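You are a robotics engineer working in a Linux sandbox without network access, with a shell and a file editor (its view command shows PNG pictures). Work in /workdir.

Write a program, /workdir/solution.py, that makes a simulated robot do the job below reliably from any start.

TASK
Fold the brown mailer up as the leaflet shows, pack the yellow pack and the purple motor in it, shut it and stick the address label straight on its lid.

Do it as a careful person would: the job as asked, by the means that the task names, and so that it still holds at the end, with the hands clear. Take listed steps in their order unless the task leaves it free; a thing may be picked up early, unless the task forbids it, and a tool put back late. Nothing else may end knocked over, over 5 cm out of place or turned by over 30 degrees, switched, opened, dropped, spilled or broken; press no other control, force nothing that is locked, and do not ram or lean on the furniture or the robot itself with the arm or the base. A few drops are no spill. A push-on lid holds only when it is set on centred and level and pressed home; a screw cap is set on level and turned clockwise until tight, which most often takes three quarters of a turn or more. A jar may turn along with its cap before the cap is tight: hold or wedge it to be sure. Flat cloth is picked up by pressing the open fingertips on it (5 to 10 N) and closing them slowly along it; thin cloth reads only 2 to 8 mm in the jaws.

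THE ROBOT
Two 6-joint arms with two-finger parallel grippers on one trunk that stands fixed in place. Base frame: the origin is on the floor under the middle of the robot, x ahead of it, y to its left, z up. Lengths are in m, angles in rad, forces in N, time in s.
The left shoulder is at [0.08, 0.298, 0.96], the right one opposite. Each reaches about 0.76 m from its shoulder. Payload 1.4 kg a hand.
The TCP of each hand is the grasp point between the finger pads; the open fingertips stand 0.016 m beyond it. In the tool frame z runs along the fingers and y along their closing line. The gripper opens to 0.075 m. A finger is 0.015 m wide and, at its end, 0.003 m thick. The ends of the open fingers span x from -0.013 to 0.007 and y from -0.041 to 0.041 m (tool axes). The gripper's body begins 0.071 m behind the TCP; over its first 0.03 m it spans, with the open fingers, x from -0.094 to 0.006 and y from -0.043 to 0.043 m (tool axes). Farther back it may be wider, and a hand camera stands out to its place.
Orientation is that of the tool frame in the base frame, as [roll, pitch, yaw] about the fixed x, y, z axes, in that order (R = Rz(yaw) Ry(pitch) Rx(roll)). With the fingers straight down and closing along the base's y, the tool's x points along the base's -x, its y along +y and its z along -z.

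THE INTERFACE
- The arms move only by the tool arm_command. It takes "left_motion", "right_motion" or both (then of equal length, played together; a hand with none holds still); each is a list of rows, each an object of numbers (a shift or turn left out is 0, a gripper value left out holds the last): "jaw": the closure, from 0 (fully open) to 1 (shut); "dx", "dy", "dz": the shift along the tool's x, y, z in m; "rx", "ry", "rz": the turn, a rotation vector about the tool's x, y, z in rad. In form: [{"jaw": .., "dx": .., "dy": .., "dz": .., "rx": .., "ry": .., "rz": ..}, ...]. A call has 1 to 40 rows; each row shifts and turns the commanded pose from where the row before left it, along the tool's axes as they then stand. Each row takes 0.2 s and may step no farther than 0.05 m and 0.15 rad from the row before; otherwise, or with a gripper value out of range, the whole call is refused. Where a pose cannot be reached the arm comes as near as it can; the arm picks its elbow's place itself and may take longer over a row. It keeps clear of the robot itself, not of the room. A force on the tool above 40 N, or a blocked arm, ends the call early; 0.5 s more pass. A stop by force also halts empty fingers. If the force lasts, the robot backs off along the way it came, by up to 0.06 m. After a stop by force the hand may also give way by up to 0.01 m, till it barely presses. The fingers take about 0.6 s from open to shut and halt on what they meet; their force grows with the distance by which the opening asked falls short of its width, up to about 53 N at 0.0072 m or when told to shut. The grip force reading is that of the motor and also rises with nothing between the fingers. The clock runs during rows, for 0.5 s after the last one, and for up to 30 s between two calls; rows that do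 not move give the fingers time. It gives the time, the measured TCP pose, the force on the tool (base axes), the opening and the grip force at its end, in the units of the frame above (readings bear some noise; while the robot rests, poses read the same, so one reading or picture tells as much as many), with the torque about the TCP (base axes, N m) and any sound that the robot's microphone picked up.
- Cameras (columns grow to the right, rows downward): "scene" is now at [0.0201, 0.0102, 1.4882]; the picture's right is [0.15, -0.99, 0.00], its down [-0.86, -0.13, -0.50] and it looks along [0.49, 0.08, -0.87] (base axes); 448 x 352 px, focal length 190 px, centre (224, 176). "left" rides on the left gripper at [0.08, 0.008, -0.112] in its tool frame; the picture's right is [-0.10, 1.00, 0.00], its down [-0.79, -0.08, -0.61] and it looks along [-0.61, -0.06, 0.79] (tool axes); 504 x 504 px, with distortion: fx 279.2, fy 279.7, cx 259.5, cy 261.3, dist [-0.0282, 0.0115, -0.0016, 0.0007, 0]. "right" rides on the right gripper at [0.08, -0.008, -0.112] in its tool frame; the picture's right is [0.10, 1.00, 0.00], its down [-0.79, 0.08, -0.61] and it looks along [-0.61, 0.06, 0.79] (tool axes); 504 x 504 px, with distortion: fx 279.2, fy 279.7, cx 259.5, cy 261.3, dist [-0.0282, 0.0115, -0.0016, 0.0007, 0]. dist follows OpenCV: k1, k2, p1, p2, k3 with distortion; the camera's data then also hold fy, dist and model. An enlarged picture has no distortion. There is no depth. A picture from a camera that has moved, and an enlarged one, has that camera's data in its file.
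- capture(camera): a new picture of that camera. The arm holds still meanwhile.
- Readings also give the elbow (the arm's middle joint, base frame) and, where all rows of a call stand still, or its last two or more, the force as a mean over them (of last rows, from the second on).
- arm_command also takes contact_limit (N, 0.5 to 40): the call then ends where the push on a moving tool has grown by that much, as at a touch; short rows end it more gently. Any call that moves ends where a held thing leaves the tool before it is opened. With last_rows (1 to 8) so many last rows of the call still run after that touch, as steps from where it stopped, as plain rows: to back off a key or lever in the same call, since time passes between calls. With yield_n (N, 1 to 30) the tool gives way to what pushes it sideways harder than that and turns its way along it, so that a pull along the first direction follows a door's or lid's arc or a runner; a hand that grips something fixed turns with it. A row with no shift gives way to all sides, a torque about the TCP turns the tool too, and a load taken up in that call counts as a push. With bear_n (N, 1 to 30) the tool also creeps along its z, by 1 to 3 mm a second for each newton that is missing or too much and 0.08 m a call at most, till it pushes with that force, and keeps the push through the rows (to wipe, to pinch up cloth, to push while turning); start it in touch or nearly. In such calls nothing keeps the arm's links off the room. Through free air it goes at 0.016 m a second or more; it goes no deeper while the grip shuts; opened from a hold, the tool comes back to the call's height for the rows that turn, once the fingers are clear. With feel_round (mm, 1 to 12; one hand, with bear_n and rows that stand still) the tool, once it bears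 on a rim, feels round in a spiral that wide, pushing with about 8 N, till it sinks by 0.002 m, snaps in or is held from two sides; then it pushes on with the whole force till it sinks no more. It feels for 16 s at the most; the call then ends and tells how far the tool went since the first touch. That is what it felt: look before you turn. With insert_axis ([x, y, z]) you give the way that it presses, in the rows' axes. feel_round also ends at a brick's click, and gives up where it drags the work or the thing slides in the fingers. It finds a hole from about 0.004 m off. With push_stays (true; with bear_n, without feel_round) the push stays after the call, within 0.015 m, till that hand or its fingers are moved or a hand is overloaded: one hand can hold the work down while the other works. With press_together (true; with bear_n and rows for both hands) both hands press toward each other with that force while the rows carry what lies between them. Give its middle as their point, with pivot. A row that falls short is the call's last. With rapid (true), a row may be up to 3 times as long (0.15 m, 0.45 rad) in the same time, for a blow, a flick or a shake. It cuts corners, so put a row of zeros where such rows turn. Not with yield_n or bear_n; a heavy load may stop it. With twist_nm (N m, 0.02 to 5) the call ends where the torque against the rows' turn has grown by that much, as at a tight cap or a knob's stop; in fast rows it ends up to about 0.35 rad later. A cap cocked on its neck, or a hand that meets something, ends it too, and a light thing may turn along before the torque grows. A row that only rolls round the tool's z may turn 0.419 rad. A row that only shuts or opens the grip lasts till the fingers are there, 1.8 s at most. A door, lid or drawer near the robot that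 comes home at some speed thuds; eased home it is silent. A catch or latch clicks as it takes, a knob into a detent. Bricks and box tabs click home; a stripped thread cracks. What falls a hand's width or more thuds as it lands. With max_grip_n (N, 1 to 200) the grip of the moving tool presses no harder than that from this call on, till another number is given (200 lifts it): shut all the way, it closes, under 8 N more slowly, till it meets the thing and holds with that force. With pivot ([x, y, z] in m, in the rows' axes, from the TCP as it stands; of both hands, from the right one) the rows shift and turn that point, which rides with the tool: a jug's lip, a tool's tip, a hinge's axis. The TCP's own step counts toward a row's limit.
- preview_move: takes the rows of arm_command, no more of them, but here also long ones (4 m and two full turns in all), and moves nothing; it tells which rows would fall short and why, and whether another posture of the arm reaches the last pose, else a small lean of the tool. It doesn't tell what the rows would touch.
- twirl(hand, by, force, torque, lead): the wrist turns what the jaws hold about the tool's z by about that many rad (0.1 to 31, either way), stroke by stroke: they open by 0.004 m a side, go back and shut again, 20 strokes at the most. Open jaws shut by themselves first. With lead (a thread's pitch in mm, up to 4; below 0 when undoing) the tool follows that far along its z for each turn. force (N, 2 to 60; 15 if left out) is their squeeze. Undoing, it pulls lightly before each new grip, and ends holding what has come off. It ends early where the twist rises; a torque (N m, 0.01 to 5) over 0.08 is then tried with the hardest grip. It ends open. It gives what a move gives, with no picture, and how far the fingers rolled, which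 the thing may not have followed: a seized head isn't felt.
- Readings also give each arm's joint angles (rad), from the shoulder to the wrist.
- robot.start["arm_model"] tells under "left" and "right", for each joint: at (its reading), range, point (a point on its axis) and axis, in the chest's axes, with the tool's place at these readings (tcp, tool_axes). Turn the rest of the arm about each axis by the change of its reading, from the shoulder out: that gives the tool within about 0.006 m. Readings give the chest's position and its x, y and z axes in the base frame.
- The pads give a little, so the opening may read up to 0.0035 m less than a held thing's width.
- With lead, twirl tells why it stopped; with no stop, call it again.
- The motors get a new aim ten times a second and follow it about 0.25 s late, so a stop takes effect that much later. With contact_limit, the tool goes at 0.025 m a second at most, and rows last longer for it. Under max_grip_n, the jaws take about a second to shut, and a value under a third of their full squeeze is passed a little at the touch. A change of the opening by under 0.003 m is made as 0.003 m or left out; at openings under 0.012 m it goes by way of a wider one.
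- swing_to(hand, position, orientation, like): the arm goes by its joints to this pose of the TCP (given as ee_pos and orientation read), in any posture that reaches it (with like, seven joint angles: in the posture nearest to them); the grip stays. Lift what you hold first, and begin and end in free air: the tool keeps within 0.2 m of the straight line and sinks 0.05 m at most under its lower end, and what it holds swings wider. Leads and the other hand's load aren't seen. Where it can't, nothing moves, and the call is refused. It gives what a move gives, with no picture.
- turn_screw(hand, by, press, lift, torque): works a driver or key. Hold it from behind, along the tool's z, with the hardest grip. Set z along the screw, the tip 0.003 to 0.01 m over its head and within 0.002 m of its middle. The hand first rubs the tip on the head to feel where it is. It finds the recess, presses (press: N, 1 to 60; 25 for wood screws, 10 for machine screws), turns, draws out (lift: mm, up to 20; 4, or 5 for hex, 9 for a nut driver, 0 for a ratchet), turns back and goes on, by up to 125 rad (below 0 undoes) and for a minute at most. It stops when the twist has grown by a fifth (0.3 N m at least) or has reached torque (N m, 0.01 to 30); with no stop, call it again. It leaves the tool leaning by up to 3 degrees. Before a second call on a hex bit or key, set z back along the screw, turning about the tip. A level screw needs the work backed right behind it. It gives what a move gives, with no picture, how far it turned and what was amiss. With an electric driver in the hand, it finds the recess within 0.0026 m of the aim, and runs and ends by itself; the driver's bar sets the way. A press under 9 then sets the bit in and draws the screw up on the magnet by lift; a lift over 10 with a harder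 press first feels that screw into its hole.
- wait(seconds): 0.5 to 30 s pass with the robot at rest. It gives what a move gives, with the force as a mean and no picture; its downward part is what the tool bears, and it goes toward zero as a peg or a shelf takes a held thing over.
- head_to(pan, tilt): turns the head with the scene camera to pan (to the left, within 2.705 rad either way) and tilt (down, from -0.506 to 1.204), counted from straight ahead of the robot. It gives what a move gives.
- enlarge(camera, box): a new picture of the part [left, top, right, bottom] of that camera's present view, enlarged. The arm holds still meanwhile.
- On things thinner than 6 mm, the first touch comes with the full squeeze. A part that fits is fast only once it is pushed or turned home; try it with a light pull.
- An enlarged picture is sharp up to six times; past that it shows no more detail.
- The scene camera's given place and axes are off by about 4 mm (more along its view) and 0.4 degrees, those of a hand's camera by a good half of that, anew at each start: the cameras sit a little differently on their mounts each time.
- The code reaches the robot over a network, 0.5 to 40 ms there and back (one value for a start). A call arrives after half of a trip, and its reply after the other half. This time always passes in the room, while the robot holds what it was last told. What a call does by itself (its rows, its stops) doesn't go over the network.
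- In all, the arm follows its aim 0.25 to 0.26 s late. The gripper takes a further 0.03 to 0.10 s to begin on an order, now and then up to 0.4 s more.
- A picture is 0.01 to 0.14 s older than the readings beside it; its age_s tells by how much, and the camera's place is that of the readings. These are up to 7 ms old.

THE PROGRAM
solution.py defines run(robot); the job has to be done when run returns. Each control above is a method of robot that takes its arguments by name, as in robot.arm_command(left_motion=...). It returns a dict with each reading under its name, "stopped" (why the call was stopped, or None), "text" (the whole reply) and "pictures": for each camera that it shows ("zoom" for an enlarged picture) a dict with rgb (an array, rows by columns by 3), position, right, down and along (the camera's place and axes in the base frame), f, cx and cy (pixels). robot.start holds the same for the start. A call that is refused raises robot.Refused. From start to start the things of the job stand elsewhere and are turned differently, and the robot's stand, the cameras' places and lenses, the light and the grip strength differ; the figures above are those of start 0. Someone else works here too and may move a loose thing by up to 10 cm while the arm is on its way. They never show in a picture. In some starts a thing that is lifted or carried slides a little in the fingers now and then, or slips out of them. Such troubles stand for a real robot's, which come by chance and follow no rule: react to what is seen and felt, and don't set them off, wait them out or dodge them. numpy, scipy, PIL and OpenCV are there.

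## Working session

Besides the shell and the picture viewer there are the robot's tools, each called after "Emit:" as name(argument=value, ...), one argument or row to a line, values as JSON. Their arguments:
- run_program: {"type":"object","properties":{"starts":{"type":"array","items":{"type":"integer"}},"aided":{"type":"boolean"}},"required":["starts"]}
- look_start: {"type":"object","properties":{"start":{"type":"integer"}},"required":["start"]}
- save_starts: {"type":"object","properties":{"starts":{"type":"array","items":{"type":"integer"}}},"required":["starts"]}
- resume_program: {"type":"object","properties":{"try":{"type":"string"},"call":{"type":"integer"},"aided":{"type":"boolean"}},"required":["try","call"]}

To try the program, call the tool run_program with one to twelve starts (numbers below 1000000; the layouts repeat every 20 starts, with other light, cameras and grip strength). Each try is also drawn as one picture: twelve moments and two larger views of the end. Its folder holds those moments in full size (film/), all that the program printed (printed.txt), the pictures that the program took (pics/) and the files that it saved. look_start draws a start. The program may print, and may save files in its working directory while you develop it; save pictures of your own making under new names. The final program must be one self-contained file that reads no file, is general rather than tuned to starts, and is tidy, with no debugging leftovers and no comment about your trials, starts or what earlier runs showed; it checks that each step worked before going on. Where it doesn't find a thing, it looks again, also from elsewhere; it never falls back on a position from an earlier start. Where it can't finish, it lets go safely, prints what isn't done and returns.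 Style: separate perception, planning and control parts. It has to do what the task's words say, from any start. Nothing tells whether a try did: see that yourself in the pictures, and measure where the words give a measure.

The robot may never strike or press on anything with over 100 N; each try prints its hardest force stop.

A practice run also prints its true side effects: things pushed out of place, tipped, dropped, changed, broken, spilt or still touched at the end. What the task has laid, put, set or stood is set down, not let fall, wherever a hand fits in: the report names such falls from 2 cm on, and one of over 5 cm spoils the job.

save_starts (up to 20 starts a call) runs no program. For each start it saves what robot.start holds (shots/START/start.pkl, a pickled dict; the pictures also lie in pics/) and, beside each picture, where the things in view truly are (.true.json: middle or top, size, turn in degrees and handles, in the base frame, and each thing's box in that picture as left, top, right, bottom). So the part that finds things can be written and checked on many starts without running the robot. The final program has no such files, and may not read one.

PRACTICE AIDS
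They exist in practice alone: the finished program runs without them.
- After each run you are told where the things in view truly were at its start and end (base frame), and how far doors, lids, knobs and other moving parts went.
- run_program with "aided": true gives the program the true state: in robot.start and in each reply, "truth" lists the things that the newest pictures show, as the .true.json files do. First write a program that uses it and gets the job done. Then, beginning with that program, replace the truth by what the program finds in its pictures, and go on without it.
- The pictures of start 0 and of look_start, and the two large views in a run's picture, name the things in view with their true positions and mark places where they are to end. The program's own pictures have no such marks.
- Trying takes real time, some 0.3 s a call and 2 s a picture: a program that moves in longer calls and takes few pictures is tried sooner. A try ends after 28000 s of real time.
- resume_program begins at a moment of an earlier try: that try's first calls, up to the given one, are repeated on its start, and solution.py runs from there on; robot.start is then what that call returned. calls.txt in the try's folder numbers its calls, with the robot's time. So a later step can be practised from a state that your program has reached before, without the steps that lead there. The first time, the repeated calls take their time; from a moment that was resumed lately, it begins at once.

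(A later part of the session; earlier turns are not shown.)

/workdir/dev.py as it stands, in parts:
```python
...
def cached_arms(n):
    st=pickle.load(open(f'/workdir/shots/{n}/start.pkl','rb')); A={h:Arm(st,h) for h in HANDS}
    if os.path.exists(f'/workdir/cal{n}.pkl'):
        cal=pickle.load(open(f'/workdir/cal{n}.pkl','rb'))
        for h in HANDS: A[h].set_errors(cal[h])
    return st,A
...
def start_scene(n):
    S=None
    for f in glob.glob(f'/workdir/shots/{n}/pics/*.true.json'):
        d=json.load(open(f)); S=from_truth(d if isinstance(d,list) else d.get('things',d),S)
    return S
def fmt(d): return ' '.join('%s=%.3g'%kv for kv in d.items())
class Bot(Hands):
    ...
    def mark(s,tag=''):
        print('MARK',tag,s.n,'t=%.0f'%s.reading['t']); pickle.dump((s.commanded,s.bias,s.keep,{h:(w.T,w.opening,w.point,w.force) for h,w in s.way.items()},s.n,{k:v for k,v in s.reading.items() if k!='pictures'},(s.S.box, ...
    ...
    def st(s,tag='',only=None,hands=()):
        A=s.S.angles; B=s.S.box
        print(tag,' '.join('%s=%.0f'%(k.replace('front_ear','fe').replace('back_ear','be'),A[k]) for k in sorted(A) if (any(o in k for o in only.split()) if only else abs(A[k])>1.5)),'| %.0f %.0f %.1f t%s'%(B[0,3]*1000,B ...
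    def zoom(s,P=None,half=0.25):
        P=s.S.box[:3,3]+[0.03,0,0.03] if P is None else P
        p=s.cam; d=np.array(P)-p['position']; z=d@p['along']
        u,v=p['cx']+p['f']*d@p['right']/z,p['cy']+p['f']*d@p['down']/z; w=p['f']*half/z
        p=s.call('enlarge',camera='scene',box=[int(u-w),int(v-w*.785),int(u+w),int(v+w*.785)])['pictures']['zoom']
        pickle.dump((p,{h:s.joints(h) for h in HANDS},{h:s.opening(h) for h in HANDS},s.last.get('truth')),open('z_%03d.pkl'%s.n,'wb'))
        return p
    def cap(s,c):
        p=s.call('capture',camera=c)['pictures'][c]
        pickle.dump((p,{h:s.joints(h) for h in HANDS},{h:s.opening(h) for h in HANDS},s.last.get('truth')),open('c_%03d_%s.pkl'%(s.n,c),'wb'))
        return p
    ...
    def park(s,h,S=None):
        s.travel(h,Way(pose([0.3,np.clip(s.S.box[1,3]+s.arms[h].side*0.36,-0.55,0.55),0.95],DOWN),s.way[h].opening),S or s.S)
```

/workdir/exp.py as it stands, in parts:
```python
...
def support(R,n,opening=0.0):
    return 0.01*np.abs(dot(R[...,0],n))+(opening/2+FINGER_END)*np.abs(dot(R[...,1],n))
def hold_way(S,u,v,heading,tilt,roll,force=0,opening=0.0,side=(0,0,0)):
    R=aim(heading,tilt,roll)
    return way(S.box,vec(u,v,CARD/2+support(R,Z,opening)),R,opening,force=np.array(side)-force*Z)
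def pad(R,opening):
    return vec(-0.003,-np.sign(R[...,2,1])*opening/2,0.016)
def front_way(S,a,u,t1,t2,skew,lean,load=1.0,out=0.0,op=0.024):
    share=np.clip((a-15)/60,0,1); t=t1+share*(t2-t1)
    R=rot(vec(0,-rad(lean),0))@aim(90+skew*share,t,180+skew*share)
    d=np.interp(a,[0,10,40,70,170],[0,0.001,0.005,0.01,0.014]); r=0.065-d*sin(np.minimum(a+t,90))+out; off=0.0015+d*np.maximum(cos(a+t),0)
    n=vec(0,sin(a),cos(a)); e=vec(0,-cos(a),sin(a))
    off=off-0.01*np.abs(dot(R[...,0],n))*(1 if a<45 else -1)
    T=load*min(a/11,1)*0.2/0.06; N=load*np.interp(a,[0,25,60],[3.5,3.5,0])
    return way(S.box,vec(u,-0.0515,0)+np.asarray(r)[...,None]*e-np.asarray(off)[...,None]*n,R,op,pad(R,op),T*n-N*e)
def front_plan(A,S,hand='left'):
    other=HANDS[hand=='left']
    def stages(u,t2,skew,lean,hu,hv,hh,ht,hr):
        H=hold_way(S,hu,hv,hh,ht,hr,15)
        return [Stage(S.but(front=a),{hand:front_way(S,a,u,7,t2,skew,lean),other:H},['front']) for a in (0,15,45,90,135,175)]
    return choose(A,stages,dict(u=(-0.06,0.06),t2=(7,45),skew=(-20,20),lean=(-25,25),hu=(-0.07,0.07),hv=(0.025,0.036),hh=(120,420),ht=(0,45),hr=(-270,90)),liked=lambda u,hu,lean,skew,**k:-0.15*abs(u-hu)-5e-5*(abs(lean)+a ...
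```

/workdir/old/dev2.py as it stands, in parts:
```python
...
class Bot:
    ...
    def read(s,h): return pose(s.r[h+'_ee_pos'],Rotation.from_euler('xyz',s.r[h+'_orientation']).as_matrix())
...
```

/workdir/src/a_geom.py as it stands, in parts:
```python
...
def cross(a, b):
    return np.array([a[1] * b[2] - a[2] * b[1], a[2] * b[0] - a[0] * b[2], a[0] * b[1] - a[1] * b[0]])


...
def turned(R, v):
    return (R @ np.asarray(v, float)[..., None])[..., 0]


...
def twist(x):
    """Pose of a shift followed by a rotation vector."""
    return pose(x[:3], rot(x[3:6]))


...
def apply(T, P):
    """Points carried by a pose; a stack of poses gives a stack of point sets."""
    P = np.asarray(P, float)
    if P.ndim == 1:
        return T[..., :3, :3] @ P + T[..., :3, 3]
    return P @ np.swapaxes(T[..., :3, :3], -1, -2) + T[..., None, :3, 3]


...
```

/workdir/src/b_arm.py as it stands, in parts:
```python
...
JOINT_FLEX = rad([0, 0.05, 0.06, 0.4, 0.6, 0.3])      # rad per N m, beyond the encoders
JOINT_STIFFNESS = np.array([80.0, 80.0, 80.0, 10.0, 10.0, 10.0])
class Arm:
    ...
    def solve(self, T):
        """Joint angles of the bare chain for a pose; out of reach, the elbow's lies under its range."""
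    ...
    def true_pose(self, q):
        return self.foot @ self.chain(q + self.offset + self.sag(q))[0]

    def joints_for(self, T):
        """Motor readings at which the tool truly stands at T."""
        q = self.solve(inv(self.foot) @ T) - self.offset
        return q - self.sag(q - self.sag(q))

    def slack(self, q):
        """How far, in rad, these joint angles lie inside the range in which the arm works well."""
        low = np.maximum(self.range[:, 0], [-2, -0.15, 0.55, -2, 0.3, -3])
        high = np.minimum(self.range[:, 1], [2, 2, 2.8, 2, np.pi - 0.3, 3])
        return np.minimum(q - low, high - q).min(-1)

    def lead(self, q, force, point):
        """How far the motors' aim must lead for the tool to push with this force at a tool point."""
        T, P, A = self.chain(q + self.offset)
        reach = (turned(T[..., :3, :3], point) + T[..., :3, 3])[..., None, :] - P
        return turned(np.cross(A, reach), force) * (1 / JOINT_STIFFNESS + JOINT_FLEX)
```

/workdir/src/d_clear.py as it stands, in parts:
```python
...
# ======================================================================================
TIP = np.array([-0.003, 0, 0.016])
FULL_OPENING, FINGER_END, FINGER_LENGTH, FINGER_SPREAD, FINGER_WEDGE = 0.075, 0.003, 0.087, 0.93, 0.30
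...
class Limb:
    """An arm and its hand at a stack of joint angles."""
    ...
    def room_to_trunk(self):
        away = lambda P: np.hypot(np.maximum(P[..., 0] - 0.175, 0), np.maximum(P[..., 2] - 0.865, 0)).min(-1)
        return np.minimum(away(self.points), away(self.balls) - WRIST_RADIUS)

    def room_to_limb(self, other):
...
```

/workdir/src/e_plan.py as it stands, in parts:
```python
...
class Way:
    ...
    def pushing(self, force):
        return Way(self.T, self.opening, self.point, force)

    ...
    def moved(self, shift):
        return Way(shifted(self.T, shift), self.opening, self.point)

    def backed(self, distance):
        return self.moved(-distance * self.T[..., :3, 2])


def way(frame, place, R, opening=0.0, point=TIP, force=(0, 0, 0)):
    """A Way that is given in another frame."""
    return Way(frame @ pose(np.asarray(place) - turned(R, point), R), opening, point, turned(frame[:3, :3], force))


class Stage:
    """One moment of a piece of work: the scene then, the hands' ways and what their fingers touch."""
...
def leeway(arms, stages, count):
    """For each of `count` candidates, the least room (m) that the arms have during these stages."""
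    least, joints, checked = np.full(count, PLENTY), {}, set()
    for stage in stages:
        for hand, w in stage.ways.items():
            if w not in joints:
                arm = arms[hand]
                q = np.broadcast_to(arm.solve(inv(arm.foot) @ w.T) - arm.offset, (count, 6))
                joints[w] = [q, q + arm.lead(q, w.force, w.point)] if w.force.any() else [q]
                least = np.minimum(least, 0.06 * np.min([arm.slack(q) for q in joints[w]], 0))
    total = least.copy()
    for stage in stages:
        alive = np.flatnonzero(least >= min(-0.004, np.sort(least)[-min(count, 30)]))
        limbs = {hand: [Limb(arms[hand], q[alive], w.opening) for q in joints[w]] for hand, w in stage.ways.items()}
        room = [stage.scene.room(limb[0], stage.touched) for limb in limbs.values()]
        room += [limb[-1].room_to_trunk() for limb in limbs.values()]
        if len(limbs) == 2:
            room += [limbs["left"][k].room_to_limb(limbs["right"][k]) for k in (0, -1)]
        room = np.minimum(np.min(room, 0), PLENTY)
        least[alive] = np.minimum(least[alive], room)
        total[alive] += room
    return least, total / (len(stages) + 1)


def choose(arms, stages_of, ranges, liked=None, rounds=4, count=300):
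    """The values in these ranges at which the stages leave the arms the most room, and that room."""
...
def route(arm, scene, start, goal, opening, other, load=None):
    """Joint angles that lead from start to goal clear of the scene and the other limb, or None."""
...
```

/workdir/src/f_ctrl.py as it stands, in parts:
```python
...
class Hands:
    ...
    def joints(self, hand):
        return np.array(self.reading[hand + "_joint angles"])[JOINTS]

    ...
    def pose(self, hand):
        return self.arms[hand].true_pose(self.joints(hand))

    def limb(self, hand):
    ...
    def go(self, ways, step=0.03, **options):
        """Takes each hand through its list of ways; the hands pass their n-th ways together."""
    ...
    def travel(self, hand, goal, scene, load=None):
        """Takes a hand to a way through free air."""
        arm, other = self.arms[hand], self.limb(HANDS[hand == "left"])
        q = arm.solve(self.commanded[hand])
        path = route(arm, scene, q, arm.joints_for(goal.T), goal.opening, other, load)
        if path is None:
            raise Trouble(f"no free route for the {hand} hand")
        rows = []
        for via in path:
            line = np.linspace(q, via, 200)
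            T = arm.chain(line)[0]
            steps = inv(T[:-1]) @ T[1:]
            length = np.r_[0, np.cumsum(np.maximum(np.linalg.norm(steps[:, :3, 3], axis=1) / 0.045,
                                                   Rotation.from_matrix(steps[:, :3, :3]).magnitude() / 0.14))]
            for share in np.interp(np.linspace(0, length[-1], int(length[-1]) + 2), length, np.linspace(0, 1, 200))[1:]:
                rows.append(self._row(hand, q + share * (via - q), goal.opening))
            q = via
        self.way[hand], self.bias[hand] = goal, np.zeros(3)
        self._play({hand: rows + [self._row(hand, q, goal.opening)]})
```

```bash
cd /workdir && cat > solution.py <<'E'
exec(open('/workdir/exp.py').read())
def run(robot):
    b=Bot(robot,3); S=b.S
    p,room=front_plan(b.arms,S); print(fmt(p),room)
    W=lambda a,**k: front_way(b.S,a,p['u'],7,p['t2'],p['skew'],p['lean'],**k)
    H=lambda f=0: hold_way(S,p['hu'],p['hv'],p['hh'],p['ht'],p['hr'],f)
    b.park('left'); b.travel('right',H().moved([0,0,0.03]),S); w0=W(0,load=0,out=0.008); b.travel('left',w0.moved([0,0,0.03]),S)
    b.go({'right':[H().moved([0,0,0.003]),H(15)],'left':[w0.moved([0,0,0.004]),w0.pushing(-3*Z)]})
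    b.go({'left':[W(0,load=0.3).pushing(W(0,load=0.3).force-2*Z),W(0,load=1.2)]},step=0.003); b.st('','front',HANDS)
    for a in (5,10,18,30,45,60,75,90,110,130,150):
        b.go({'left':[W(a)]},step=0.006); b.st(a,'front back',HANDS)
    b.mark()
    for a in (165,175,182):
        b.go({'left':[W(a)]},step=0.006); b.st(a,'front back',HANDS)
    b.zoom()
    b.go({'left':[W(a,load=0) for a in (150,130,110,90,70)]},step=0.02); b.st('back')
    b.go({'left':[W(70,load=0).backed(0.04)],'right':[H(),H().backed(0.04)]}); b.st('free'); b.mark()
E
```

```text
(no output)
```

Emit:
run_program(
  starts=[3],
  aided=true,
)

```text
start 3: the program ran to its end; ended at 29 s after 22 calls; force stops 0; side effects: none; picture: runs/029_start3/film.png
truly, at the start (base frame, m): brown mailer middle [0.415, -0.01, 0.75], turned -90.0 degrees; yellow pack middle [0.58, 0.354, 0.762], turned -41.0 degrees; brown mailer inside top [0.419, -0.01, 0.752], turned -90.0 degrees; purple motor middle [0.569, 0.187, 0.767], turned 68.0 degrees; address label middle [0.418, -0.325, 0.824], turned -90.0 degrees; brown mailer left inner wall middle [0.415, 0.177, 0.75], turned to -0.0 degrees (shut 90.0, open 0.0); brown mailer left wall top middle [0.415, 0.142, 0.75], turned to -0.0 degrees (shut 90.0, open 0.0); brown mailer right front ear middle [0.332, -0.113, 0.75], turned to -0.0 degrees (shut 90.0, open 0.0); brown mailer left front ear middle [0.332, 0.093, 0.75], turned to -0.0 degrees (shut 90.0, open 0.0); brown mailer left outer wall middle [0.415, 0.106, 0.75], turned to -0.0 degrees (shut 90.0, open 0.0); brown mailer right wall top middle [0.415, -0.162, 0.75], turned to -0.0 degrees (shut 90.0, open 0.0); brown mailer right outer wall middle [0.415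, -0.126, 0.75], turned to 0.0 degrees (shut 90.0, open 0.0); brown mailer right inner wall middle [0.415, -0.197, 0.75], turned to -0.0 degrees (shut 90.0, open 0.0); brown mailer front wall middle [0.331, -0.01, 0.75], turned to 0.0 degrees (shut 90.0, open 0.0); brown mailer left back ear middle [0.498, 0.093, 0.75], turned to 0.0 degrees (shut 90.0, open 0.0); brown mailer right back ear middle [0.498, -0.113, 0.75], turned to 0.0 degrees (shut 90.0, open 0.0)
truly, at the end (base frame, m): brown mailer middle [0.415, -0.01, 0.75], turned -90.0 degrees; yellow pack middle [0.58, 0.354, 0.762], turned -41.0 degrees; brown mailer inside top [0.419, -0.01, 0.752], turned -90.0 degrees; purple motor middle [0.569, 0.187, 0.767], turned 68.0 degrees; parcel board middle [0.49, -0.01, 0.744], turned -90.0 degrees; brown mailer back wall middle [0.5, -0.01, 0.75], turned to -0.0 degrees (shut 90.0, open 0.0); brown mailer right back ear middle [0.498, -0.113, 0.75], turned to 0.0 degrees (shut 90.0, open 0.0); brown mailer front wall middle [0.332, -0.01, 0.751], turned to 1.0 degrees (shut 90.0, open 0.0); brown mailer left front ear middle [0.333, 0.092, 0.751], turned to 0.0 degrees (shut 90.0, open 0.0); brown mailer right outer wall middle [0.415, -0.126, 0.75], turned to 0.0 degrees (shut 90.0, open 0.0); brown mailer left back ear middle [0.498, 0.092, 0.75], turned to 0.0 degrees (shut 90.0, open 0.0); brown mailer lid middle [0.582, -0.01, 0.75], turned to 0.0 degrees (shut 90.0, open 0.0); brown mailer right wall top middle [0.415, -0.162, 0.75], turned to -0.0 degrees (shut 90.0, open 0.0); brown mailer left outer wall middle [0.415, 0.106, 0.75], turned to 0.0 degrees (shut 90.0, open 0.0); brown mailer right front ear middle [0.333, -0.113, 0.751], turned to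 0.0 degrees (shut 90.0, open 0.0); brown mailer right lid wing middle [0.582, -0.106, 0.75], turned to 0.0 degrees (shut 90.0, open 0.0)
truly, parts that move: brown mailer left inner wall turns from 90 (shut) to 0 (open) degrees: -0 at the start, -0 to -0 on the way, -0 at the end; brown mailer left wall top turns from 90 (shut) to 0 (open) degrees: -0 at the start, -0 to -0 on the way, -0 at the end; brown mailer right front ear turns from 90 (shut) to 0 (open) degrees: -0 at the start, -0 to -0 on the way, 0 at the end; brown mailer left front ear turns from 90 (shut) to 0 (open) degrees: -0 at the start, -0 to -0 on the way, 0 at the end; brown mailer left outer wall turns from 90 (shut) to 0 (open) degrees: -0 at the start, -0 to -0 on the way, 0 at the end; brown mailer right wall top turns from 90 (shut) to 0 (open) degrees: -0 at the start, -0 to -0 on the way, -0 at the end; brown mailer right outer wall turns from 90 (shut) to 0 (open) degrees: 0 at the start, 0 to 0 on the way, 0 at the end; brown mailer right inner wall turns from 90 (shut) to 0 (open) degrees: -0 at the start, -0 to -0 on the way, -0 at the end
u=-0.0255 t2=42.6 skew=5.82 lean=23 hu=-0.0147 hv=0.0296 hh=200 ht=40 hr=-48.9 0.015326433539390564
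 front=0 feL=0 feR=0 | 415 -10 -90.0 t0 l err[-3, 4, 2] F[-2, -6, 1] r err[3, -1, -7] F[0, 0, 14]
5 back=-0 beL=0 beR=0 front=1 feL=0 feR=0 | 415 -10 -90.0 t0 l err[-3, 3, -2] F[2, -1, -2] r err[3, -1, -7] F[0, -1, 13]
10 back=-0 beL=0 beR=0 front=1 feL=0 feR=0 | 415 -10 -90.0 t0 l err[13, 25, 11] F[1, 0, 0] r err[3, -2, -7] F[1, 0, 15]
18 back=-0 beL=0 beR=0 front=1 feL=0 feR=0 | 415 -10 -90.0 t0 l err[13, 36, 17] F[0, 0, -1] r err[3, -2, -7] F[0, 0, 14]
30 back=-0 beL=0 beR=0 front=1 feL=0 feR=0 | 415 -10 -90.0 t0 l err[11, 32, 17] F[0, 1, -1] r err[3, -2, -7] F[-1, 0, 14]
45 back=-0 beL=0 beR=0 front=1 feL=0 feR=0 | 415 -10 -90.0 t0 l err[8, 24, 15] F[2, 2, -1] r err[3, -2, -7] F[-1, 0, 14]
60 back=-0 beL=0 beR=0 front=1 feL=0 feR=0 | 415 -10 -90.0 t0 l err[6, 20, 16] F[1, 0, -1] r err[3, -2, -7] F[-1, 0, 14]
75 back=-0 beL=0 beR=0 front=1 feL=0 feR=0 | 415 -10 -90.0 t0 l err[3, 15, 15] F[-1, 0, 3] r err[3, -2, -7] F[-1, 0, 14]
90 back=-0 beL=0 beR=0 front=1 feL=0 feR=0 | 415 -10 -90.0 t0 l err[1, 14, 12] F[-2, -1, 1] r err[3, -2, -7] F[-1, -1, 14]
110 back=-0 beL=0 beR=0 front=1 feL=0 feR=0 | 415 -10 -90.0 t0 l err[-2, 9, 6] F[-1, -1, 0] r err[3, -2, -7] F[0, 0, 15]
130 back=-0 beL=0 beR=0 front=1 feL=0 feR=0 | 415 -10 -90.0 t0 l err[-5, 3, 0] F[-1, -1, 0] r err[3, -2, -7] F[0, -1, 14]
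150 back=-0 beL=0 beR=0 front=1 feL=0 feR=0 | 415 -10 -90.0 t0 l err[-8, -4, -8] F[0, -1, 0] r err[3, -2, -7] F[-2, -2, 14]
MARK  16 t=23
165 back=-0 beL=0 beR=0 front=1 feL=0 feR=0 | 415 -10 -90.0 t0 l err[-9, -10, -11] F[-2, -1, 2] r err[3, -2, -7] F[-1, 0, 13]
175 back=-0 beL=0 beR=0 front=1 feL=0 feR=0 | 415 -10 -90.0 t0 l err[-8, -7, -4] F[0, -2, 4] r err[3, -1, -7] F[-2, 0, 14]
182 back=-0 beL=0 beR=0 front=1 feL=0 feR=0 | 415 -10 -90.0 t0 l err[-6, -7, 1] F[-2, -4, 8] r err[3, -1, -7] F[-1, -2, 13]
back  | 415 -10 -90.0 t0
free  | 415 -10 -90.0 t0
MARK  22 t=30
```

```bash
cd /workdir && python3 - <<'E'
s=open('src/b_arm.py').read()
s=s.replace('''    def lead(self, q, force, point):
        """How far the motors' aim must lead for the tool to push with this force at a tool point."""
''','''    def torques(self, q, force, point):
        """Joint torques with which the tool pushes with this force at a tool point."""
''').replace("return turned(np.cross(A, reach), force) * (1 / JOINT_STIFFNESS + JOINT_FLEX)",'''return turned(np.cross(A, reach), force)

    def lead(self, q, force, point):
        """How far the motors' aim must lead for such a push."""
        return self.torques(q, force, point) * (1 / JOINT_STIFFNESS + JOINT_FLEX)''')
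open('src/b_arm.py','w').write(s)
s=open('src/f_ctrl.py').read()
s=s.replace('''        return self.arms[hand].true_pose(self.joints(hand))
''','''        arm, q, w = self.arms[hand], self.joints(hand), self.way.get(hand)
        return arm.true_pose(q - JOINT_FLEX * arm.torques(q, w.force, w.point) if w else q)
''')
open('src/f_ctrl.py','w').write(s)
E
cat > solution.py <<'E'
exec(open('/workdir/exp.py').read())
def run(robot):
    b=Bot(robot,3); S=b.S; b.park('left'); P=apply(S.box,[0.04,0,0.0015])
    for roll,name in ((0,'about y'),(-90,'about x')):
        out=[]
        for t in (-30,-20,-10,-5,0,5,10,20,30,40,50):
            R=aim(180,t,roll); w=way(S.box,[0.04,0,0.0015+0.01*abs(sin(t))*0.5],R)
            if t==-30: b.go({'right':[b.way['right'].moved([0,0,0.03])]}) if roll else 0; b.travel('right',w.moved([0,0,0.03]),S)
            try: b.go({'right':[w.moved([0,0,0.006]),w.pushing(-4*Z)]})
            except Trouble as e: print(t,e); continue
            T=inv(S.box)@b.pose('right'); out.append((t,T)); print(name,t,'z row',T[2].round(4))
        pickle.dump(out,open('tip%d.pkl'%roll,'wb'))
        if roll==0:
            b.go({'right':[way(S.box,[0.04,0,0.06],aim(180,30,0),0.0)]})
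            cam=way(S.box,[0.04,-0.08,0.03],aim(90,10,180),0.075).moved([0,0.09,0.04])
            try: b.travel('left',way(S.box,[-0.02,-0.1,0.06],aim(70,35,-110),0.075),S); b.cap('left')
            except Trouble as e: print(e)
            b.park('left')
E
```

```text
(no output)
```

Emit:
run_program(
  starts=[3],
  aided=true,
)

```text
start 3: the program crashed; ended at 2 s after 1 calls; force stops 0; side effects: none; picture: runs/030_start3/film.png
truly, at the start (base frame, m): brown mailer middle [0.415, -0.01, 0.75], turned -90.0 degrees; yellow pack middle [0.58, 0.354, 0.762], turned -41.0 degrees; brown mailer inside top [0.419, -0.01, 0.752], turned -90.0 degrees; purple motor middle [0.569, 0.187, 0.767], turned 68.0 degrees; address label middle [0.418, -0.325, 0.824], turned -90.0 degrees; brown mailer left inner wall middle [0.415, 0.177, 0.75], turned to -0.0 degrees (shut 90.0, open 0.0); brown mailer left wall top middle [0.415, 0.142, 0.75], turned to -0.0 degrees (shut 90.0, open 0.0); brown mailer right front ear middle [0.332, -0.113, 0.75], turned to -0.0 degrees (shut 90.0, open 0.0); brown mailer left front ear middle [0.332, 0.093, 0.75], turned to -0.0 degrees (shut 90.0, open 0.0); brown mailer left outer wall middle [0.415, 0.106, 0.75], turned to -0.0 degrees (shut 90.0, open 0.0); brown mailer right wall top middle [0.415, -0.162, 0.75], turned to -0.0 degrees (shut 90.0, open 0.0); brown mailer right outer wall middle [0.415, -0.126, 0.75], turned to 0.0 degrees (shut 90.0, open 0.0); brown mailer right inner wall middle [0.415, -0.197, 0.75], turned to -0.0 degrees (shut 90.0, open 0.0); brown mailer front wall middle [0.331, -0.01, 0.75], turned to 0.0 degrees (shut 90.0, open 0.0); brown mailer left back ear middle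 [0.498, 0.093, 0.75], turned to 0.0 degrees (shut 90.0, open 0.0); brown mailer right back ear middle [0.498, -0.113, 0.75], turned to 0.0 degrees (shut 90.0, open 0.0)
truly, at the end (base frame, m): brown mailer middle [0.415, -0.01, 0.75], turned -90.0 degrees; yellow pack middle [0.58, 0.354, 0.762], turned -41.0 degrees; brown mailer inside top [0.419, -0.01, 0.752], turned -90.0 degrees; purple motor middle [0.569, 0.187, 0.767], turned 68.0 degrees; address label middle [0.418, -0.325, 0.824], turned -90.0 degrees; brown mailer right front ear middle [0.332, -0.113, 0.75], turned to -0.0 degrees (shut 90.0, open 0.0); brown mailer right wall top middle [0.415, -0.162, 0.75], turned to -0.0 degrees (shut 90.0, open 0.0); brown mailer right outer wall middle [0.415, -0.126, 0.75], turned to 0.0 degrees (shut 90.0, open 0.0); brown mailer right inner wall middle [0.415, -0.197, 0.75], turned to -0.0 degrees (shut 90.0, open 0.0); brown mailer front wall middle [0.331, -0.01, 0.75], turned to 0.0 degrees (shut 90.0, open 0.0); brown mailer left inner wall middle [0.415, 0.177, 0.75], turned to -0.0 degrees (shut 90.0, open 0.0); brown mailer left wall top middle [0.415, 0.142, 0.75], turned to -0.0 degrees (shut 90.0, open 0.0); brown mailer right back ear middle [0.498, -0.113, 0.75], turned to 0.0 degrees (shut 90.0, open 0.0); label feeder middle [0.461, -0.325, 0.786], turned -90.0 degrees; brown mailer left front ear middle [0.332, 0.093, 0.75], turned to -0.0 degrees (shut 90.0, open 0.0); brown mailer left outer wall middle [0.415, 0.106, 0.75], turned to -0.0 degrees (shut 90.0, open 0.0)
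truly, parts that move: brown mailer left inner wall turns from 90 (shut) to 0 (open) degrees: -0 at the start, -0 to -0 on the way, -0 at the end; brown mailer left wall top turns from 90 (shut) to 0 (open) degrees: -0 at the start, -0 to -0 on the way, -0 at the end; brown mailer right front ear turns from 90 (shut) to 0 (open) degrees: -0 at the start, -0 to -0 on the way, -0 at the end; brown mailer left front ear turns from 90 (shut) to 0 (open) degrees: -0 at the start, -0 to -0 on the way, -0 at the end; brown mailer left outer wall turns from 90 (shut) to 0 (open) degrees: -0 at the start, -0 to -0 on the way, -0 at the end; brown mailer right wall top turns from 90 (shut) to 0 (open) degrees: -0 at the start, -0 to -0 on the way, -0 at the end; brown mailer right outer wall turns from 90 (shut) to 0 (open) degrees: 0 at the start, 0 to 0 on the way, 0 at the end; brown mailer right inner wall turns from 90 (shut) to 0 (open) degrees: -0 at the start, -0 to -0 on the way, -0 at the end
Traceback (most recent call last):
  File "solution.py", line 8, in run
    if t==-30: b.go({'right':[b.way['right'].moved([0,0,0.03])]}) if roll else 0; b.travel('right',w.moved([0,0,0.03]),S)
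                                                                                  ~~~~~~~~^^^^^^^^^^^^^^^^^^^^^^^^^^^^^^^
  File "/workdir/src/f_ctrl.py", line 119, in travel
    rows.append(self._row(hand, q + share * (via - q), goal.opening))
                ~~~~~~~~~^^^^^^^^^^^^^^^^^^^^^^^^^^^^^^^^^^^^^^^^^^^
  File "/workdir/src/f_ctrl.py", line 50, in _row
    raise Trouble(f"the {hand} hand cannot reach")
<run_path>.Trouble: the right hand cannot reach
```

```bash
cd /workdir && cat > dry.py <<'E'
"""kinematic dry run of solution.py: python3 dry.py START [run_dir call_mark_file]"""
import sys,os
exec(open('/workdir/dev.py').read())
class Mock:
    class Refused(Exception): pass
    def __init__(s,n,mark=None):
        s.start=pickle.load(open(f'/workdir/shots/{n}/start.pkl','rb')); s.A={h:Arm(s.start,h) for h in HANDS}
        if mark: m=pickle.load(open(mark,'rb')); s.start=dict(m[5],pictures=s.start['pictures']); s.T=dict(m[0])
        else: s.T={h:pose(s.start[h+'_ee_pos'],Rotation.from_euler('xyz',s.start[h+'_orientation']).as_matrix()) for h in HANDS}
        s.r={k:v for k,v in s.start.items() if k not in('truth','pictures')}; s.r.update(text='',stopped=None)
    def arm_command(s,left_motion=None,right_motion=None,**o):
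        ms={h:m for h,m in (('left',left_motion),('right',right_motion)) if m}; s.r=dict(s.r)
        n=len(next(iter(ms.values()))); assert 1<=n<=40 and all(len(m)==n for m in ms.values())
        for k in range(n):
            for h,m in ms.items():
                x=np.array([m[k].get(c,0) for c in ('dx','dy','dz','rx','ry','rz')],float); s.T[h]=s.T[h]@twist(x)
                if 'jaw' in m[k]: s.r[h+'_opening']=0.075*(1-m[k]['jaw'])
            L={h:Limb(s.A[h],s.A[h].solve(s.T[h])[None],s.r[h+'_opening']) for h in HANDS}
            g=min(L['left'].room_to_limb(L['right'])[0],*[l.room_to_trunk()[0] for l in L.values()])
            if g<0: print('GUARD? %.0f mm at t=%.1f'%(g*1000,s.r['t']))
        for h in ms:
            s.r[h+'_ee_pos']=s.T[h][:3,3].tolist(); s.r[h+'_orientation']=Rotation.from_matrix(s.T[h][:3,:3]).as_euler('xyz').tolist(); s.r[h+'_joint angles']=np.insert(s.A[h].solve(s.T[h]),2,0).tolist()
        s.r['t']+=0.2*n+0.5; return s.r
    def wait(s,seconds): return s.r
    def enlarge(s,**k): return dict(s.r,pictures={'zoom':s.start['pictures']['scene']})
    def capture(s,camera): return dict(s.r,pictures={camera:s.start['pictures'][camera]})
import runpy
m=Mock(int(sys.argv[1]),os.path.abspath(sys.argv[2]) if len(sys.argv)>2 else None); os.makedirs('/tmp/dry',exist_ok=True); os.chdir('/tmp/dry'); os.environ['DRY']='1'
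runpy.run_path('/workdir/solution.py')['run'](m); print('dry ok t=%.0f'%m.r['t'])
E
sed -i "s/^        A=s.S.angles; B=s.S.box/        if 'DRY' in os.environ: return\n        A=s.S.angles; B=s.S.box/" dev.py
python3 - <<'E'
s=open('/workdir/src/f_ctrl.py').read()
s=s.replace('''        path = route(arm, scene, q, arm.joints_for(goal.T), goal.opening, other, load)
        if path is None:''','''        there = arm.joints_for(goal.T)
        path = route(arm, scene, q, there, goal.opening, other, load) if arm.slack(there) > -0.04 else None
        if path is None:''')
open('/workdir/src/f_ctrl.py','w').write(s)
E
cat > solution.py <<'E'
exec(open('/workdir/exp.py').read())
def run(robot):
    b=Bot(robot,3); S=b.S; b.park('left')
    for roll,name in ((-50,'about y'),(-140,'about x')):
        out=[]
        for t in (-15,-8,0,5,10,20,30,40,50):
            R=aim(130,t,roll); w=way(S.box,[0.1,-0.03,0.0015+0.01*abs(sin(t))*0.5],R)
            if t==-15: b.go({'right':[b.way['right'].moved([0,0,0.02])]}); b.travel('right',w.moved([0,0,0.03]),S)
            b.go({'right':[w.moved([0,0,0.006]),w.pushing(-4*Z)]})
            T=inv(S.box)@b.pose('right'); out.append((t,T)); print(name,t,'z row',T[2].round(4))
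        pickle.dump(out,open('tip%d.pkl'%roll,'wb'))
    b.go({'right':[way(S.box,[0.04,0,0.03],aim(180,30,-90),0.03)]})
    b.travel('left',way(S.box,[-0.04,0,0.04],aim(0,45,-180),0.075),S); b.cap('left')
E
python3 dry.py 3 | tail -3
```

```text
TEXT ['']
TEXT ['']
dry ok t=37
```

```bash
cd /workdir && sed -i "s/odd=\[l for l in r\['text'\].split('\\\\n') if not/odd=[l for l in r['text'].split('\\\\n') if l and not/" dev.py && grep -c "if l and not" dev.py
```

```text
1
```

Emit:
run_program(
  starts=[3],
  aided=true,
)

```text
start 3: the program ran to its end; ended at 38 s after 26 calls; force stops 0; side effects: none; picture: runs/031_start3/film.png
truly, at the start (base frame, m): brown mailer middle [0.415, -0.01, 0.75], turned -90.0 degrees; yellow pack middle [0.58, 0.354, 0.762], turned -41.0 degrees; brown mailer inside top [0.419, -0.01, 0.752], turned -90.0 degrees; purple motor middle [0.569, 0.187, 0.767], turned 68.0 degrees; address label middle [0.418, -0.325, 0.824], turned -90.0 degrees; brown mailer left inner wall middle [0.415, 0.177, 0.75], turned to -0.0 degrees (shut 90.0, open 0.0); brown mailer left wall top middle [0.415, 0.142, 0.75], turned to -0.0 degrees (shut 90.0, open 0.0); brown mailer right front ear middle [0.332, -0.113, 0.75], turned to -0.0 degrees (shut 90.0, open 0.0); brown mailer left front ear middle [0.332, 0.093, 0.75], turned to -0.0 degrees (shut 90.0, open 0.0); brown mailer left outer wall middle [0.415, 0.106, 0.75], turned to -0.0 degrees (shut 90.0, open 0.0); brown mailer right wall top middle [0.415, -0.162, 0.75], turned to -0.0 degrees (shut 90.0, open 0.0); brown mailer right outer wall middle [0.415, -0.126, 0.75], turned to 0.0 degrees (shut 90.0, open 0.0); brown mailer right inner wall middle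 [0.415, -0.197, 0.75], turned to -0.0 degrees (shut 90.0, open 0.0); brown mailer front wall middle [0.331, -0.01, 0.75], turned to 0.0 degrees (shut 90.0, open 0.0); brown mailer left back ear middle [0.498, 0.093, 0.75], turned to 0.0 degrees (shut 90.0, open 0.0); brown mailer right back ear middle [0.498, -0.113, 0.75], turned to 0.0 degrees (shut 90.0, open 0.0)
truly, at the end (base frame, m): brown mailer middle [0.416, -0.009, 0.75], turned -90.0 degrees; yellow pack middle [0.58, 0.354, 0.762], turned -41.0 degrees; brown mailer inside top [0.42, -0.009, 0.752], turned -90.0 degrees; purple motor middle [0.569, 0.187, 0.767], turned 68.0 degrees; address label middle [0.418, -0.325, 0.824], turned -90.0 degrees; brown mailer left outer wall middle [0.416, 0.107, 0.75], turned to -0.0 degrees (shut 90.0, open 0.0); brown mailer right outer wall middle [0.416, -0.125, 0.75], turned to 0.0 degrees (shut 90.0, open 0.0); brown mailer front wall middle [0.332, -0.009, 0.75], turned to 0.0 degrees (shut 90.0, open 0.0); parcel board middle [0.49, -0.01, 0.744], turned -90.0 degrees; brown mailer right front ear middle [0.333, -0.112, 0.75], turned to 0.0 degrees (shut 90.0, open 0.0); brown mailer left back ear middle [0.498, 0.093, 0.75], turned to 0.0 degrees (shut 90.0, open 0.0); brown mailer left front ear middle [0.333, 0.093, 0.75], turned to -0.0 degrees (shut 90.0, open 0.0); brown mailer left wall top middle [0.416, 0.143, 0.75], turned to 0.0 degrees (shut 90.0, open 0.0); brown mailer back wall middle [0.5, -0.009, 0.75], turned to -0.0 degrees (shut 90.0, open 0.0); brown mailer right back ear middle [0.498, -0.112, 0.75], turned to 0.0 degrees (shut 90.0, open 0.0); brown mailer right wall top middle [0.416, -0.161, 0.75], turned to 0.1 degrees (shut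 90.0, open 0.0)
truly, parts that move: brown mailer left inner wall turns from 90 (shut) to 0 (open) degrees: -0 at the start, -0 to -0 on the way, -0 at the end; brown mailer left wall top turns from 90 (shut) to 0 (open) degrees: -0 at the start, -0 to -0 on the way, 0 at the end; brown mailer right front ear turns from 90 (shut) to 0 (open) degrees: -0 at the start, -0 to -0 on the way, 0 at the end; brown mailer left front ear turns from 90 (shut) to 0 (open) degrees: -0 at the start, -0 to -0 on the way, -0 at the end; brown mailer left outer wall turns from 90 (shut) to 0 (open) degrees: -0 at the start, -0 to -0 on the way, -0 at the end; brown mailer right wall top turns from 90 (shut) to 0 (open) degrees: -0 at the start, -0 to 0.1 on the way, 0.1 at the end; brown mailer right outer wall turns from 90 (shut) to 0 (open) degrees: 0 at the start, 0 to 0 on the way, 0 at the end; brown mailer right inner wall turns from 90 (shut) to 0 (open) degrees: -0 at the start, -0 to -0 on the way, 0 at the end
about y -15 z row [ 0.2433  0.0013 -0.9699  0.0175]
about y -8 z row [ 0.1456 -0.0025 -0.9893  0.0174]
about y 0 z row [ 0.0108 -0.0024 -0.9999  0.0165]
about y 5 z row [-0.0746 -0.     -0.9972  0.0171]
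about y 10 z row [-0.1613  0.0009 -0.9869  0.0177]
about y 20 z row [-0.3282  0.0045 -0.9446  0.0183]
about y 30 z row [-0.4846  0.0103 -0.8747  0.0176]
about y 40 z row [-0.6323  0.0075 -0.7747  0.0175]
about y 50 z row [-0.7718 -0.0014 -0.6358  0.0171]
about x -15 z row [-0.0077 -0.2486 -0.9686  0.0169]
about x -8 z row [-0.0041 -0.1471 -0.9891  0.0168]
about x 0 z row [ 0.0029 -0.0137 -0.9999  0.0168]
about x 5 z row [ 0.0022  0.0684 -0.9977  0.0165]
about x 10 z row [ 0.0038  0.1572 -0.9876  0.017 ]
about x 20 z row [-0.0006  0.3165 -0.9486  0.0167]
about x 30 z row [ 0.0012  0.4781 -0.8783  0.0159]
about x 40 z row [ 0.0069  0.6276 -0.7785  0.0148]
about x 50 z row [-0.0007  0.7542 -0.6566  0.0129]
```

```bash
cd /workdir && sed -i 's/^TIP = np.array(\[-0.003, 0, 0.016\])/TIP = np.array([0, 0, 0.016])/' src/d_clear.py && sed -i 's/0\.01\*np\.abs/0.007*np.abs/g; s/vec(-0.003,-np.sign/vec(0,-np.sign/' exp.py && cat > solution.py <<'E'
exec(open('/workdir/exp.py').read())
def run(robot):
    b=Bot(robot,3); S=b.S; op=0.024; u=-0.03
    def W(tilt,lean,a,N=0,T=0,out=0,up=0,down=0):
        R=rot(vec(0,-rad(lean),0))@aim(90,tilt,180); r=0.065+out
        return way(b.S.box,vec(u,-0.0515-r*cos(a),r*sin(a)-0.0015+0.003*sin(tilt)+0.007*abs(sin(lean))+up),R,op,pad(R,op),[0,N*cos(a)+T*sin(a),-N*sin(a)+T*cos(a)-down])
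    H=lambda f=0,c=0: hold_way(S,-0.0147,0.03,200,43,-49,f,side=(0,-c,0))
    b.park('left'); b.travel('right',H().moved([0,0,0.03]),S); b.travel('left',W(6,0,0,out=0.008,up=0.03),S)
    b.go({'right':[H().moved([0,0,0.003]),H(15)]}); b.mark()
    for t,lean in ((6,0),(6,22),(2,0),(15,0),(15,22)):
        for N in (3.5,7):
            w=lambda *a,**k: W(t,lean,*a,**k)
            b.go({'left':[w(0,out=0.008,up=0.012),w(0,out=0.008,up=0.002),w(0,out=0.007,down=3)],'right':[H(15)]})
            b.go({'left':[w(0,1,down=3),w(0,N,down=3),w(0,N,down=2)],'right':[H(15),H(15,0.4*N)]},step=0.004); b.st('t%d lean%d N%d'%(t,lean,N),'front back',['left'])
            b.go({'left':[w(4,N,1),w(13,N,3.1)]},step=0.005); b.st('      ','front back',['left'])
            b.go({'left':[w(3,1),w(0,out=0.008,up=0.012)],'right':[H(15)]},step=0.01)
    b.st()
E
sed -i "s/if (any(o in k for o in only.split())/if (any(o==k or (o[-1]=='*' and o[:-1] in k) for o in only.split())/" dev.py; python3 dry.py 3 | tail
```

```text
MARK  4 t=9
dry ok t=63
```

Emit:
run_program(
  starts=[3],
  aided=true,
)

```text
start 3: the program crashed; ended at 18 s after 11 calls; force stops 0; side effects: motor mailer is still touched; motor mailer front is still touched; picture: runs/032_start3/film.png
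truly, at the start (base frame, m): brown mailer middle [0.415, -0.01, 0.75], turned -90.0 degrees; yellow pack middle [0.58, 0.354, 0.762], turned -41.0 degrees; brown mailer inside top [0.419, -0.01, 0.752], turned -90.0 degrees; purple motor middle [0.569, 0.187, 0.767], turned 68.0 degrees; address label middle [0.418, -0.325, 0.824], turned -90.0 degrees; brown mailer left inner wall middle [0.415, 0.177, 0.75], turned to -0.0 degrees (shut 90.0, open 0.0); brown mailer left wall top middle [0.415, 0.142, 0.75], turned to -0.0 degrees (shut 90.0, open 0.0); brown mailer right front ear middle [0.332, -0.113, 0.75], turned to -0.0 degrees (shut 90.0, open 0.0); brown mailer left front ear middle [0.332, 0.093, 0.75], turned to -0.0 degrees (shut 90.0, open 0.0); brown mailer left outer wall middle [0.415, 0.106, 0.75], turned to -0.0 degrees (shut 90.0, open 0.0); brown mailer right wall top middle [0.415, -0.162, 0.75], turned to -0.0 degrees (shut 90.0, open 0.0); brown mailer right outer wall middle [0.415, -0.126, 0.75], turned to 0.0 degrees (shut 90.0, open 0.0); brown mailer right inner wall middle [0.415, -0.197, 0.75], turned to -0.0 degrees (shut 90.0, open 0.0); brown mailer front wall middle [0.331, -0.01, 0.75], turned to 0.0 degrees (shut 90.0, open 0.0); brown mailer left back ear middle [0.498, 0.093, 0.75], turned to 0.0 degrees (shut 90.0, open 0.0); brown mailer right back ear middle [0.498, -0.113, 0.75], turned to 0.0 degrees (shut 90.0, open 0.0)
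truly, at the end (base frame, m): brown mailer middle [0.415, -0.01, 0.75], turned -90.0 degrees; yellow pack middle [0.58, 0.354, 0.762], turned -41.0 degrees; brown mailer inside top [0.419, -0.01, 0.752], turned -90.0 degrees; purple motor middle [0.569, 0.187, 0.767], turned 68.0 degrees; brown mailer front wall middle [0.332, -0.01, 0.753], turned to 4.6 degrees (shut 90.0, open 0.0); parcel board middle [0.49, -0.01, 0.744], turned -90.0 degrees; brown mailer back wall middle [0.5, -0.01, 0.75], turned to 0.0 degrees (shut 90.0, open 0.0); brown mailer left front ear middle [0.333, 0.092, 0.753], turned to 0.0 degrees (shut 90.0, open 0.0); brown mailer left back ear middle [0.498, 0.092, 0.75], turned to 0.0 degrees (shut 90.0, open 0.0); brown mailer right back ear middle [0.498, -0.113, 0.75], turned to 0.0 degrees (shut 90.0, open 0.0); brown mailer left outer wall middle [0.415, 0.106, 0.75], turned to 0.0 degrees (shut 90.0, open 0.0); brown mailer right outer wall middle [0.415, -0.126, 0.75], turned to 0.0 degrees (shut 90.0, open 0.0); brown mailer lid middle [0.582, -0.01, 0.75], turned to 0.0 degrees (shut 90.0, open 0.0); brown mailer right front ear middle [0.333, -0.113, 0.753], turned to 0.0 degrees (shut 90.0, open 0.0); brown mailer left wall top middle [0.416, 0.142, 0.75], turned to 0.0 degrees (shut 90.0, open 0.0); brown mailer right wall top middle [0.415, -0.162, 0.75], turned to -0.0 degrees (shut 90.0, open 0.0)
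truly, parts that move: brown mailer left inner wall turns from 90 (shut) to 0 (open) degrees: -0 at the start, -0 to -0 on the way, -0 at the end; brown mailer left wall top turns from 90 (shut) to 0 (open) degrees: -0 at the start, -0 to -0 on the way, 0 at the end; brown mailer right front ear turns from 90 (shut) to 0 (open) degrees: -0 at the start, -0 to -0 on the way, 0 at the end; brown mailer left front ear turns from 90 (shut) to 0 (open) degrees: -0 at the start, -0 to -0 on the way, 0 at the end; brown mailer left outer wall turns from 90 (shut) to 0 (open) degrees: -0 at the start, -0 to -0 on the way, 0 at the end; brown mailer right wall top turns from 90 (shut) to 0 (open) degrees: -0 at the start, -0 to -0 on the way, -0 at the end; brown mailer right outer wall turns from 90 (shut) to 0 (open) degrees: 0 at the start, 0 to 0 on the way, 0 at the end; brown mailer right inner wall turns from 90 (shut) to 0 (open) degrees: -0 at the start, -0 to -0 on the way, -0 at the end
MARK  4 t=9
t6 lean0 N3 back=0 front=0 | 415 -10 -90.0 t0 l err[-1, 1, 1] F[-1, -4, 1]
       back=0 front=0 | 415 -10 -90.0 t0 l err[7, 20, 6] F[2, 2, 0]
t6 lean0 N7 back=-0 front=-0 | 415 -10 -90.0 t0 l err[-1, 1, 0] F[0, -6, 4]
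TEXT ['left hand out of reach, approached as far as the arm can: row 3 (row 3: the arm would meet the other arm; short by 0.003 m and 0.0 rad)']
Traceback (most recent call last):
  File "solution.py", line 15, in run
    b.go({'left':[w(4,N,1),w(13,N,3.1)]},step=0.005); b.st('      ','front back',['left'])
    ~~~~^^^^^^^^^^^^^^^^^^^^^^^^^^^^^^^^^^^^^^^^^^^^
  File "/workdir/src/f_ctrl.py", line 86, in go
    self._play(rows, **options)
    ~~~~~~~~~~^^^^^^^^^^^^^^^^^
  File "/workdir/src/f_ctrl.py", line 66, in _play
    raise Trouble(reply["stopped"] or reply["text"].split("out of reach")[1][:150])
<run_path>.Trouble: , approached as far as the arm can: row 3 (row 3: the arm would meet the other arm; short by 0.003 m and 0.0 rad)
right_ee_pos: [0.4444, -0.0012, 0.76
```

```bash
cd /workdir && python3 - <<'E'
s=open('src/e_plan.py').read()
s=s.replace('room += [limbs["left"][k].room_to_limb(limbs["right"][k]) for k in (0, -1)]','room += [a.room_to_limb(b) for a in limbs["left"] for b in limbs["right"]]')
open('src/e_plan.py','w').write(s)
E
cat > solution.py <<'E'
exec(open('/workdir/exp.py').read())
def run(robot):
    b=Bot(robot,3); S=b.S; op=0.016
    def W(u,tilt,lean,a,N=0,T=0,out=0,up=0,down=0):
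        R=rot(vec(0,-rad(lean),0))@aim(90,tilt,180); r=0.065+out
        return way(b.S.box,vec(u,-0.0515-r*cos(a),r*sin(a)-0.0015+0.003*sin(tilt)+0.007*abs(sin(lean))+up),R,op,pad(R,op),[0,N*cos(a)+T*sin(a),-N*sin(a)+T*cos(a)-down])
    V=((6,0),(6,22),(0,0),(15,0),(28,0))
    def stages(u,hu,hv,hh,ht,hr):
        H=hold_way(S,hu,hv,hh,ht,hr,15,side=(0,-3,0)); return [Stage(S.but(front=13),{'left':W(u,t,l,13,7,3.1),'right':H},['front']) for t,l in V[:3]]
    p,room=choose(b.arms,stages,dict(u=(-0.07,0.07),hu=(-0.07,0.07),hv=(0.02,0.036),hh=(120,420),ht=(0,48),hr=(-270,90)),liked=lambda u,hu,**k:-0.1*abs(u-hu),rounds=7); print(fmt(p),room); u=p['u']
    H=lambda f=0,c=0: hold_way(S,p['hu'],p['hv'],p['hh'],p['ht'],p['hr'],f,side=(0,-c,0))
    b.park('left'); b.travel('right',H().moved([0,0,0.03]),S); b.travel('left',W(u,6,0,0,out=0.008,up=0.03),S)
    b.go({'right':[H().moved([0,0,0.003]),H(15)]}); b.mark()
    for t,lean in V:
        for N in (5,7):
            w=lambda *a,**k: W(u,t,lean,*a,**k)
            b.go({'left':[w(0,out=0.008,up=0.012),w(0,out=0.008,up=0.002),w(0,out=0.007,down=3)],'right':[H(15)]})
            b.go({'left':[w(0,1,down=3),w(0,N,down=3),w(0,N,down=2)],'right':[H(15),H(15,0.4*N)]},step=0.004); b.st('t%d lean%d N%d'%(t,lean,N),'front back',['left'])
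            try: b.go({'left':[w(4,N,1),w(13,N,3.1)]},step=0.005)
            except Trouble: pass
            b.st('      ','front back',['left'])
            b.go({'left':[w(3,1),w(0,out=0.008,up=0.012)],'right':[H(15)]},step=0.01)
    b.st()
E
python3 dry.py 3 | tail
```

```text
u=0.0218 hu=0.0221 hv=0.0356 hh=210 ht=31.7 hr=-155 0.016327253933833
MARK  4 t=9
dry ok t=64
```

```bash
cd /workdir && cat > o4.py <<'E'
exec(open('exp.py').read())
st,A=cached_arms(3); S=start_scene(3)
def W(u,tilt,lean,a,N=0,T=0,op=0.024):
    R=rot(vec(0,-rad(lean),0))@aim(90,tilt,180); r=0.065
    return way(S.box,vec(u,-0.0515-r*cos(a),r*sin(a)-0.0015+0.003*sin(tilt)),R,op,pad(R,op),[0,N*cos(a)+T*sin(a),-N*sin(a)+T*cos(a)])
def limbs(h,w,raw):
    arm=A[h]; q=arm.joints_for(w.T)[None]; qs=[q,q+arm.lead(q,w.force,w.point)]
    a=Arm(st,h) if raw else arm
    return [Limb(a,q,w.opening) for q in qs]
for nm,l,r in (('032',W(-0.03,6,0,8,7,2),hold_way(S,-0.0147,0.03,200,43,-49,15,side=(0,-2.8,0))),('028',W(-0.03,6,0,7,6,2,0.03),hold_way(S,-0.015,0.028,221,33,-163,14))):
    for raw in (0,1):
        L,R=limbs('left',l,raw),limbs('right',r,raw); print(nm,raw,[round(1000*a.room_to_limb(b)[0]) for a in L for b in R],(L[1].T[0,:3,3]-L[0].T[0,:3,3]).round(3),(R[1].T[0,:3,3]-R[0].T[0,:3,3]).round(3))
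E
python3 o4.py
```

```text
032 0 [33, 41, 29, 18] [ 0.046 -0.013  0.017] [-0.03  -0.038 -0.069]
032 1 [35, 38, 34, 20] [ 0.046 -0.012  0.018] [-0.031 -0.037 -0.07 ]
028 0 [58, 45, 41, 29] [ 0.04  -0.011  0.015] [-0.01  -0.034 -0.069]
028 1 [55, 45, 39, 28] [ 0.04  -0.011  0.016] [-0.011 -0.033 -0.069]
```

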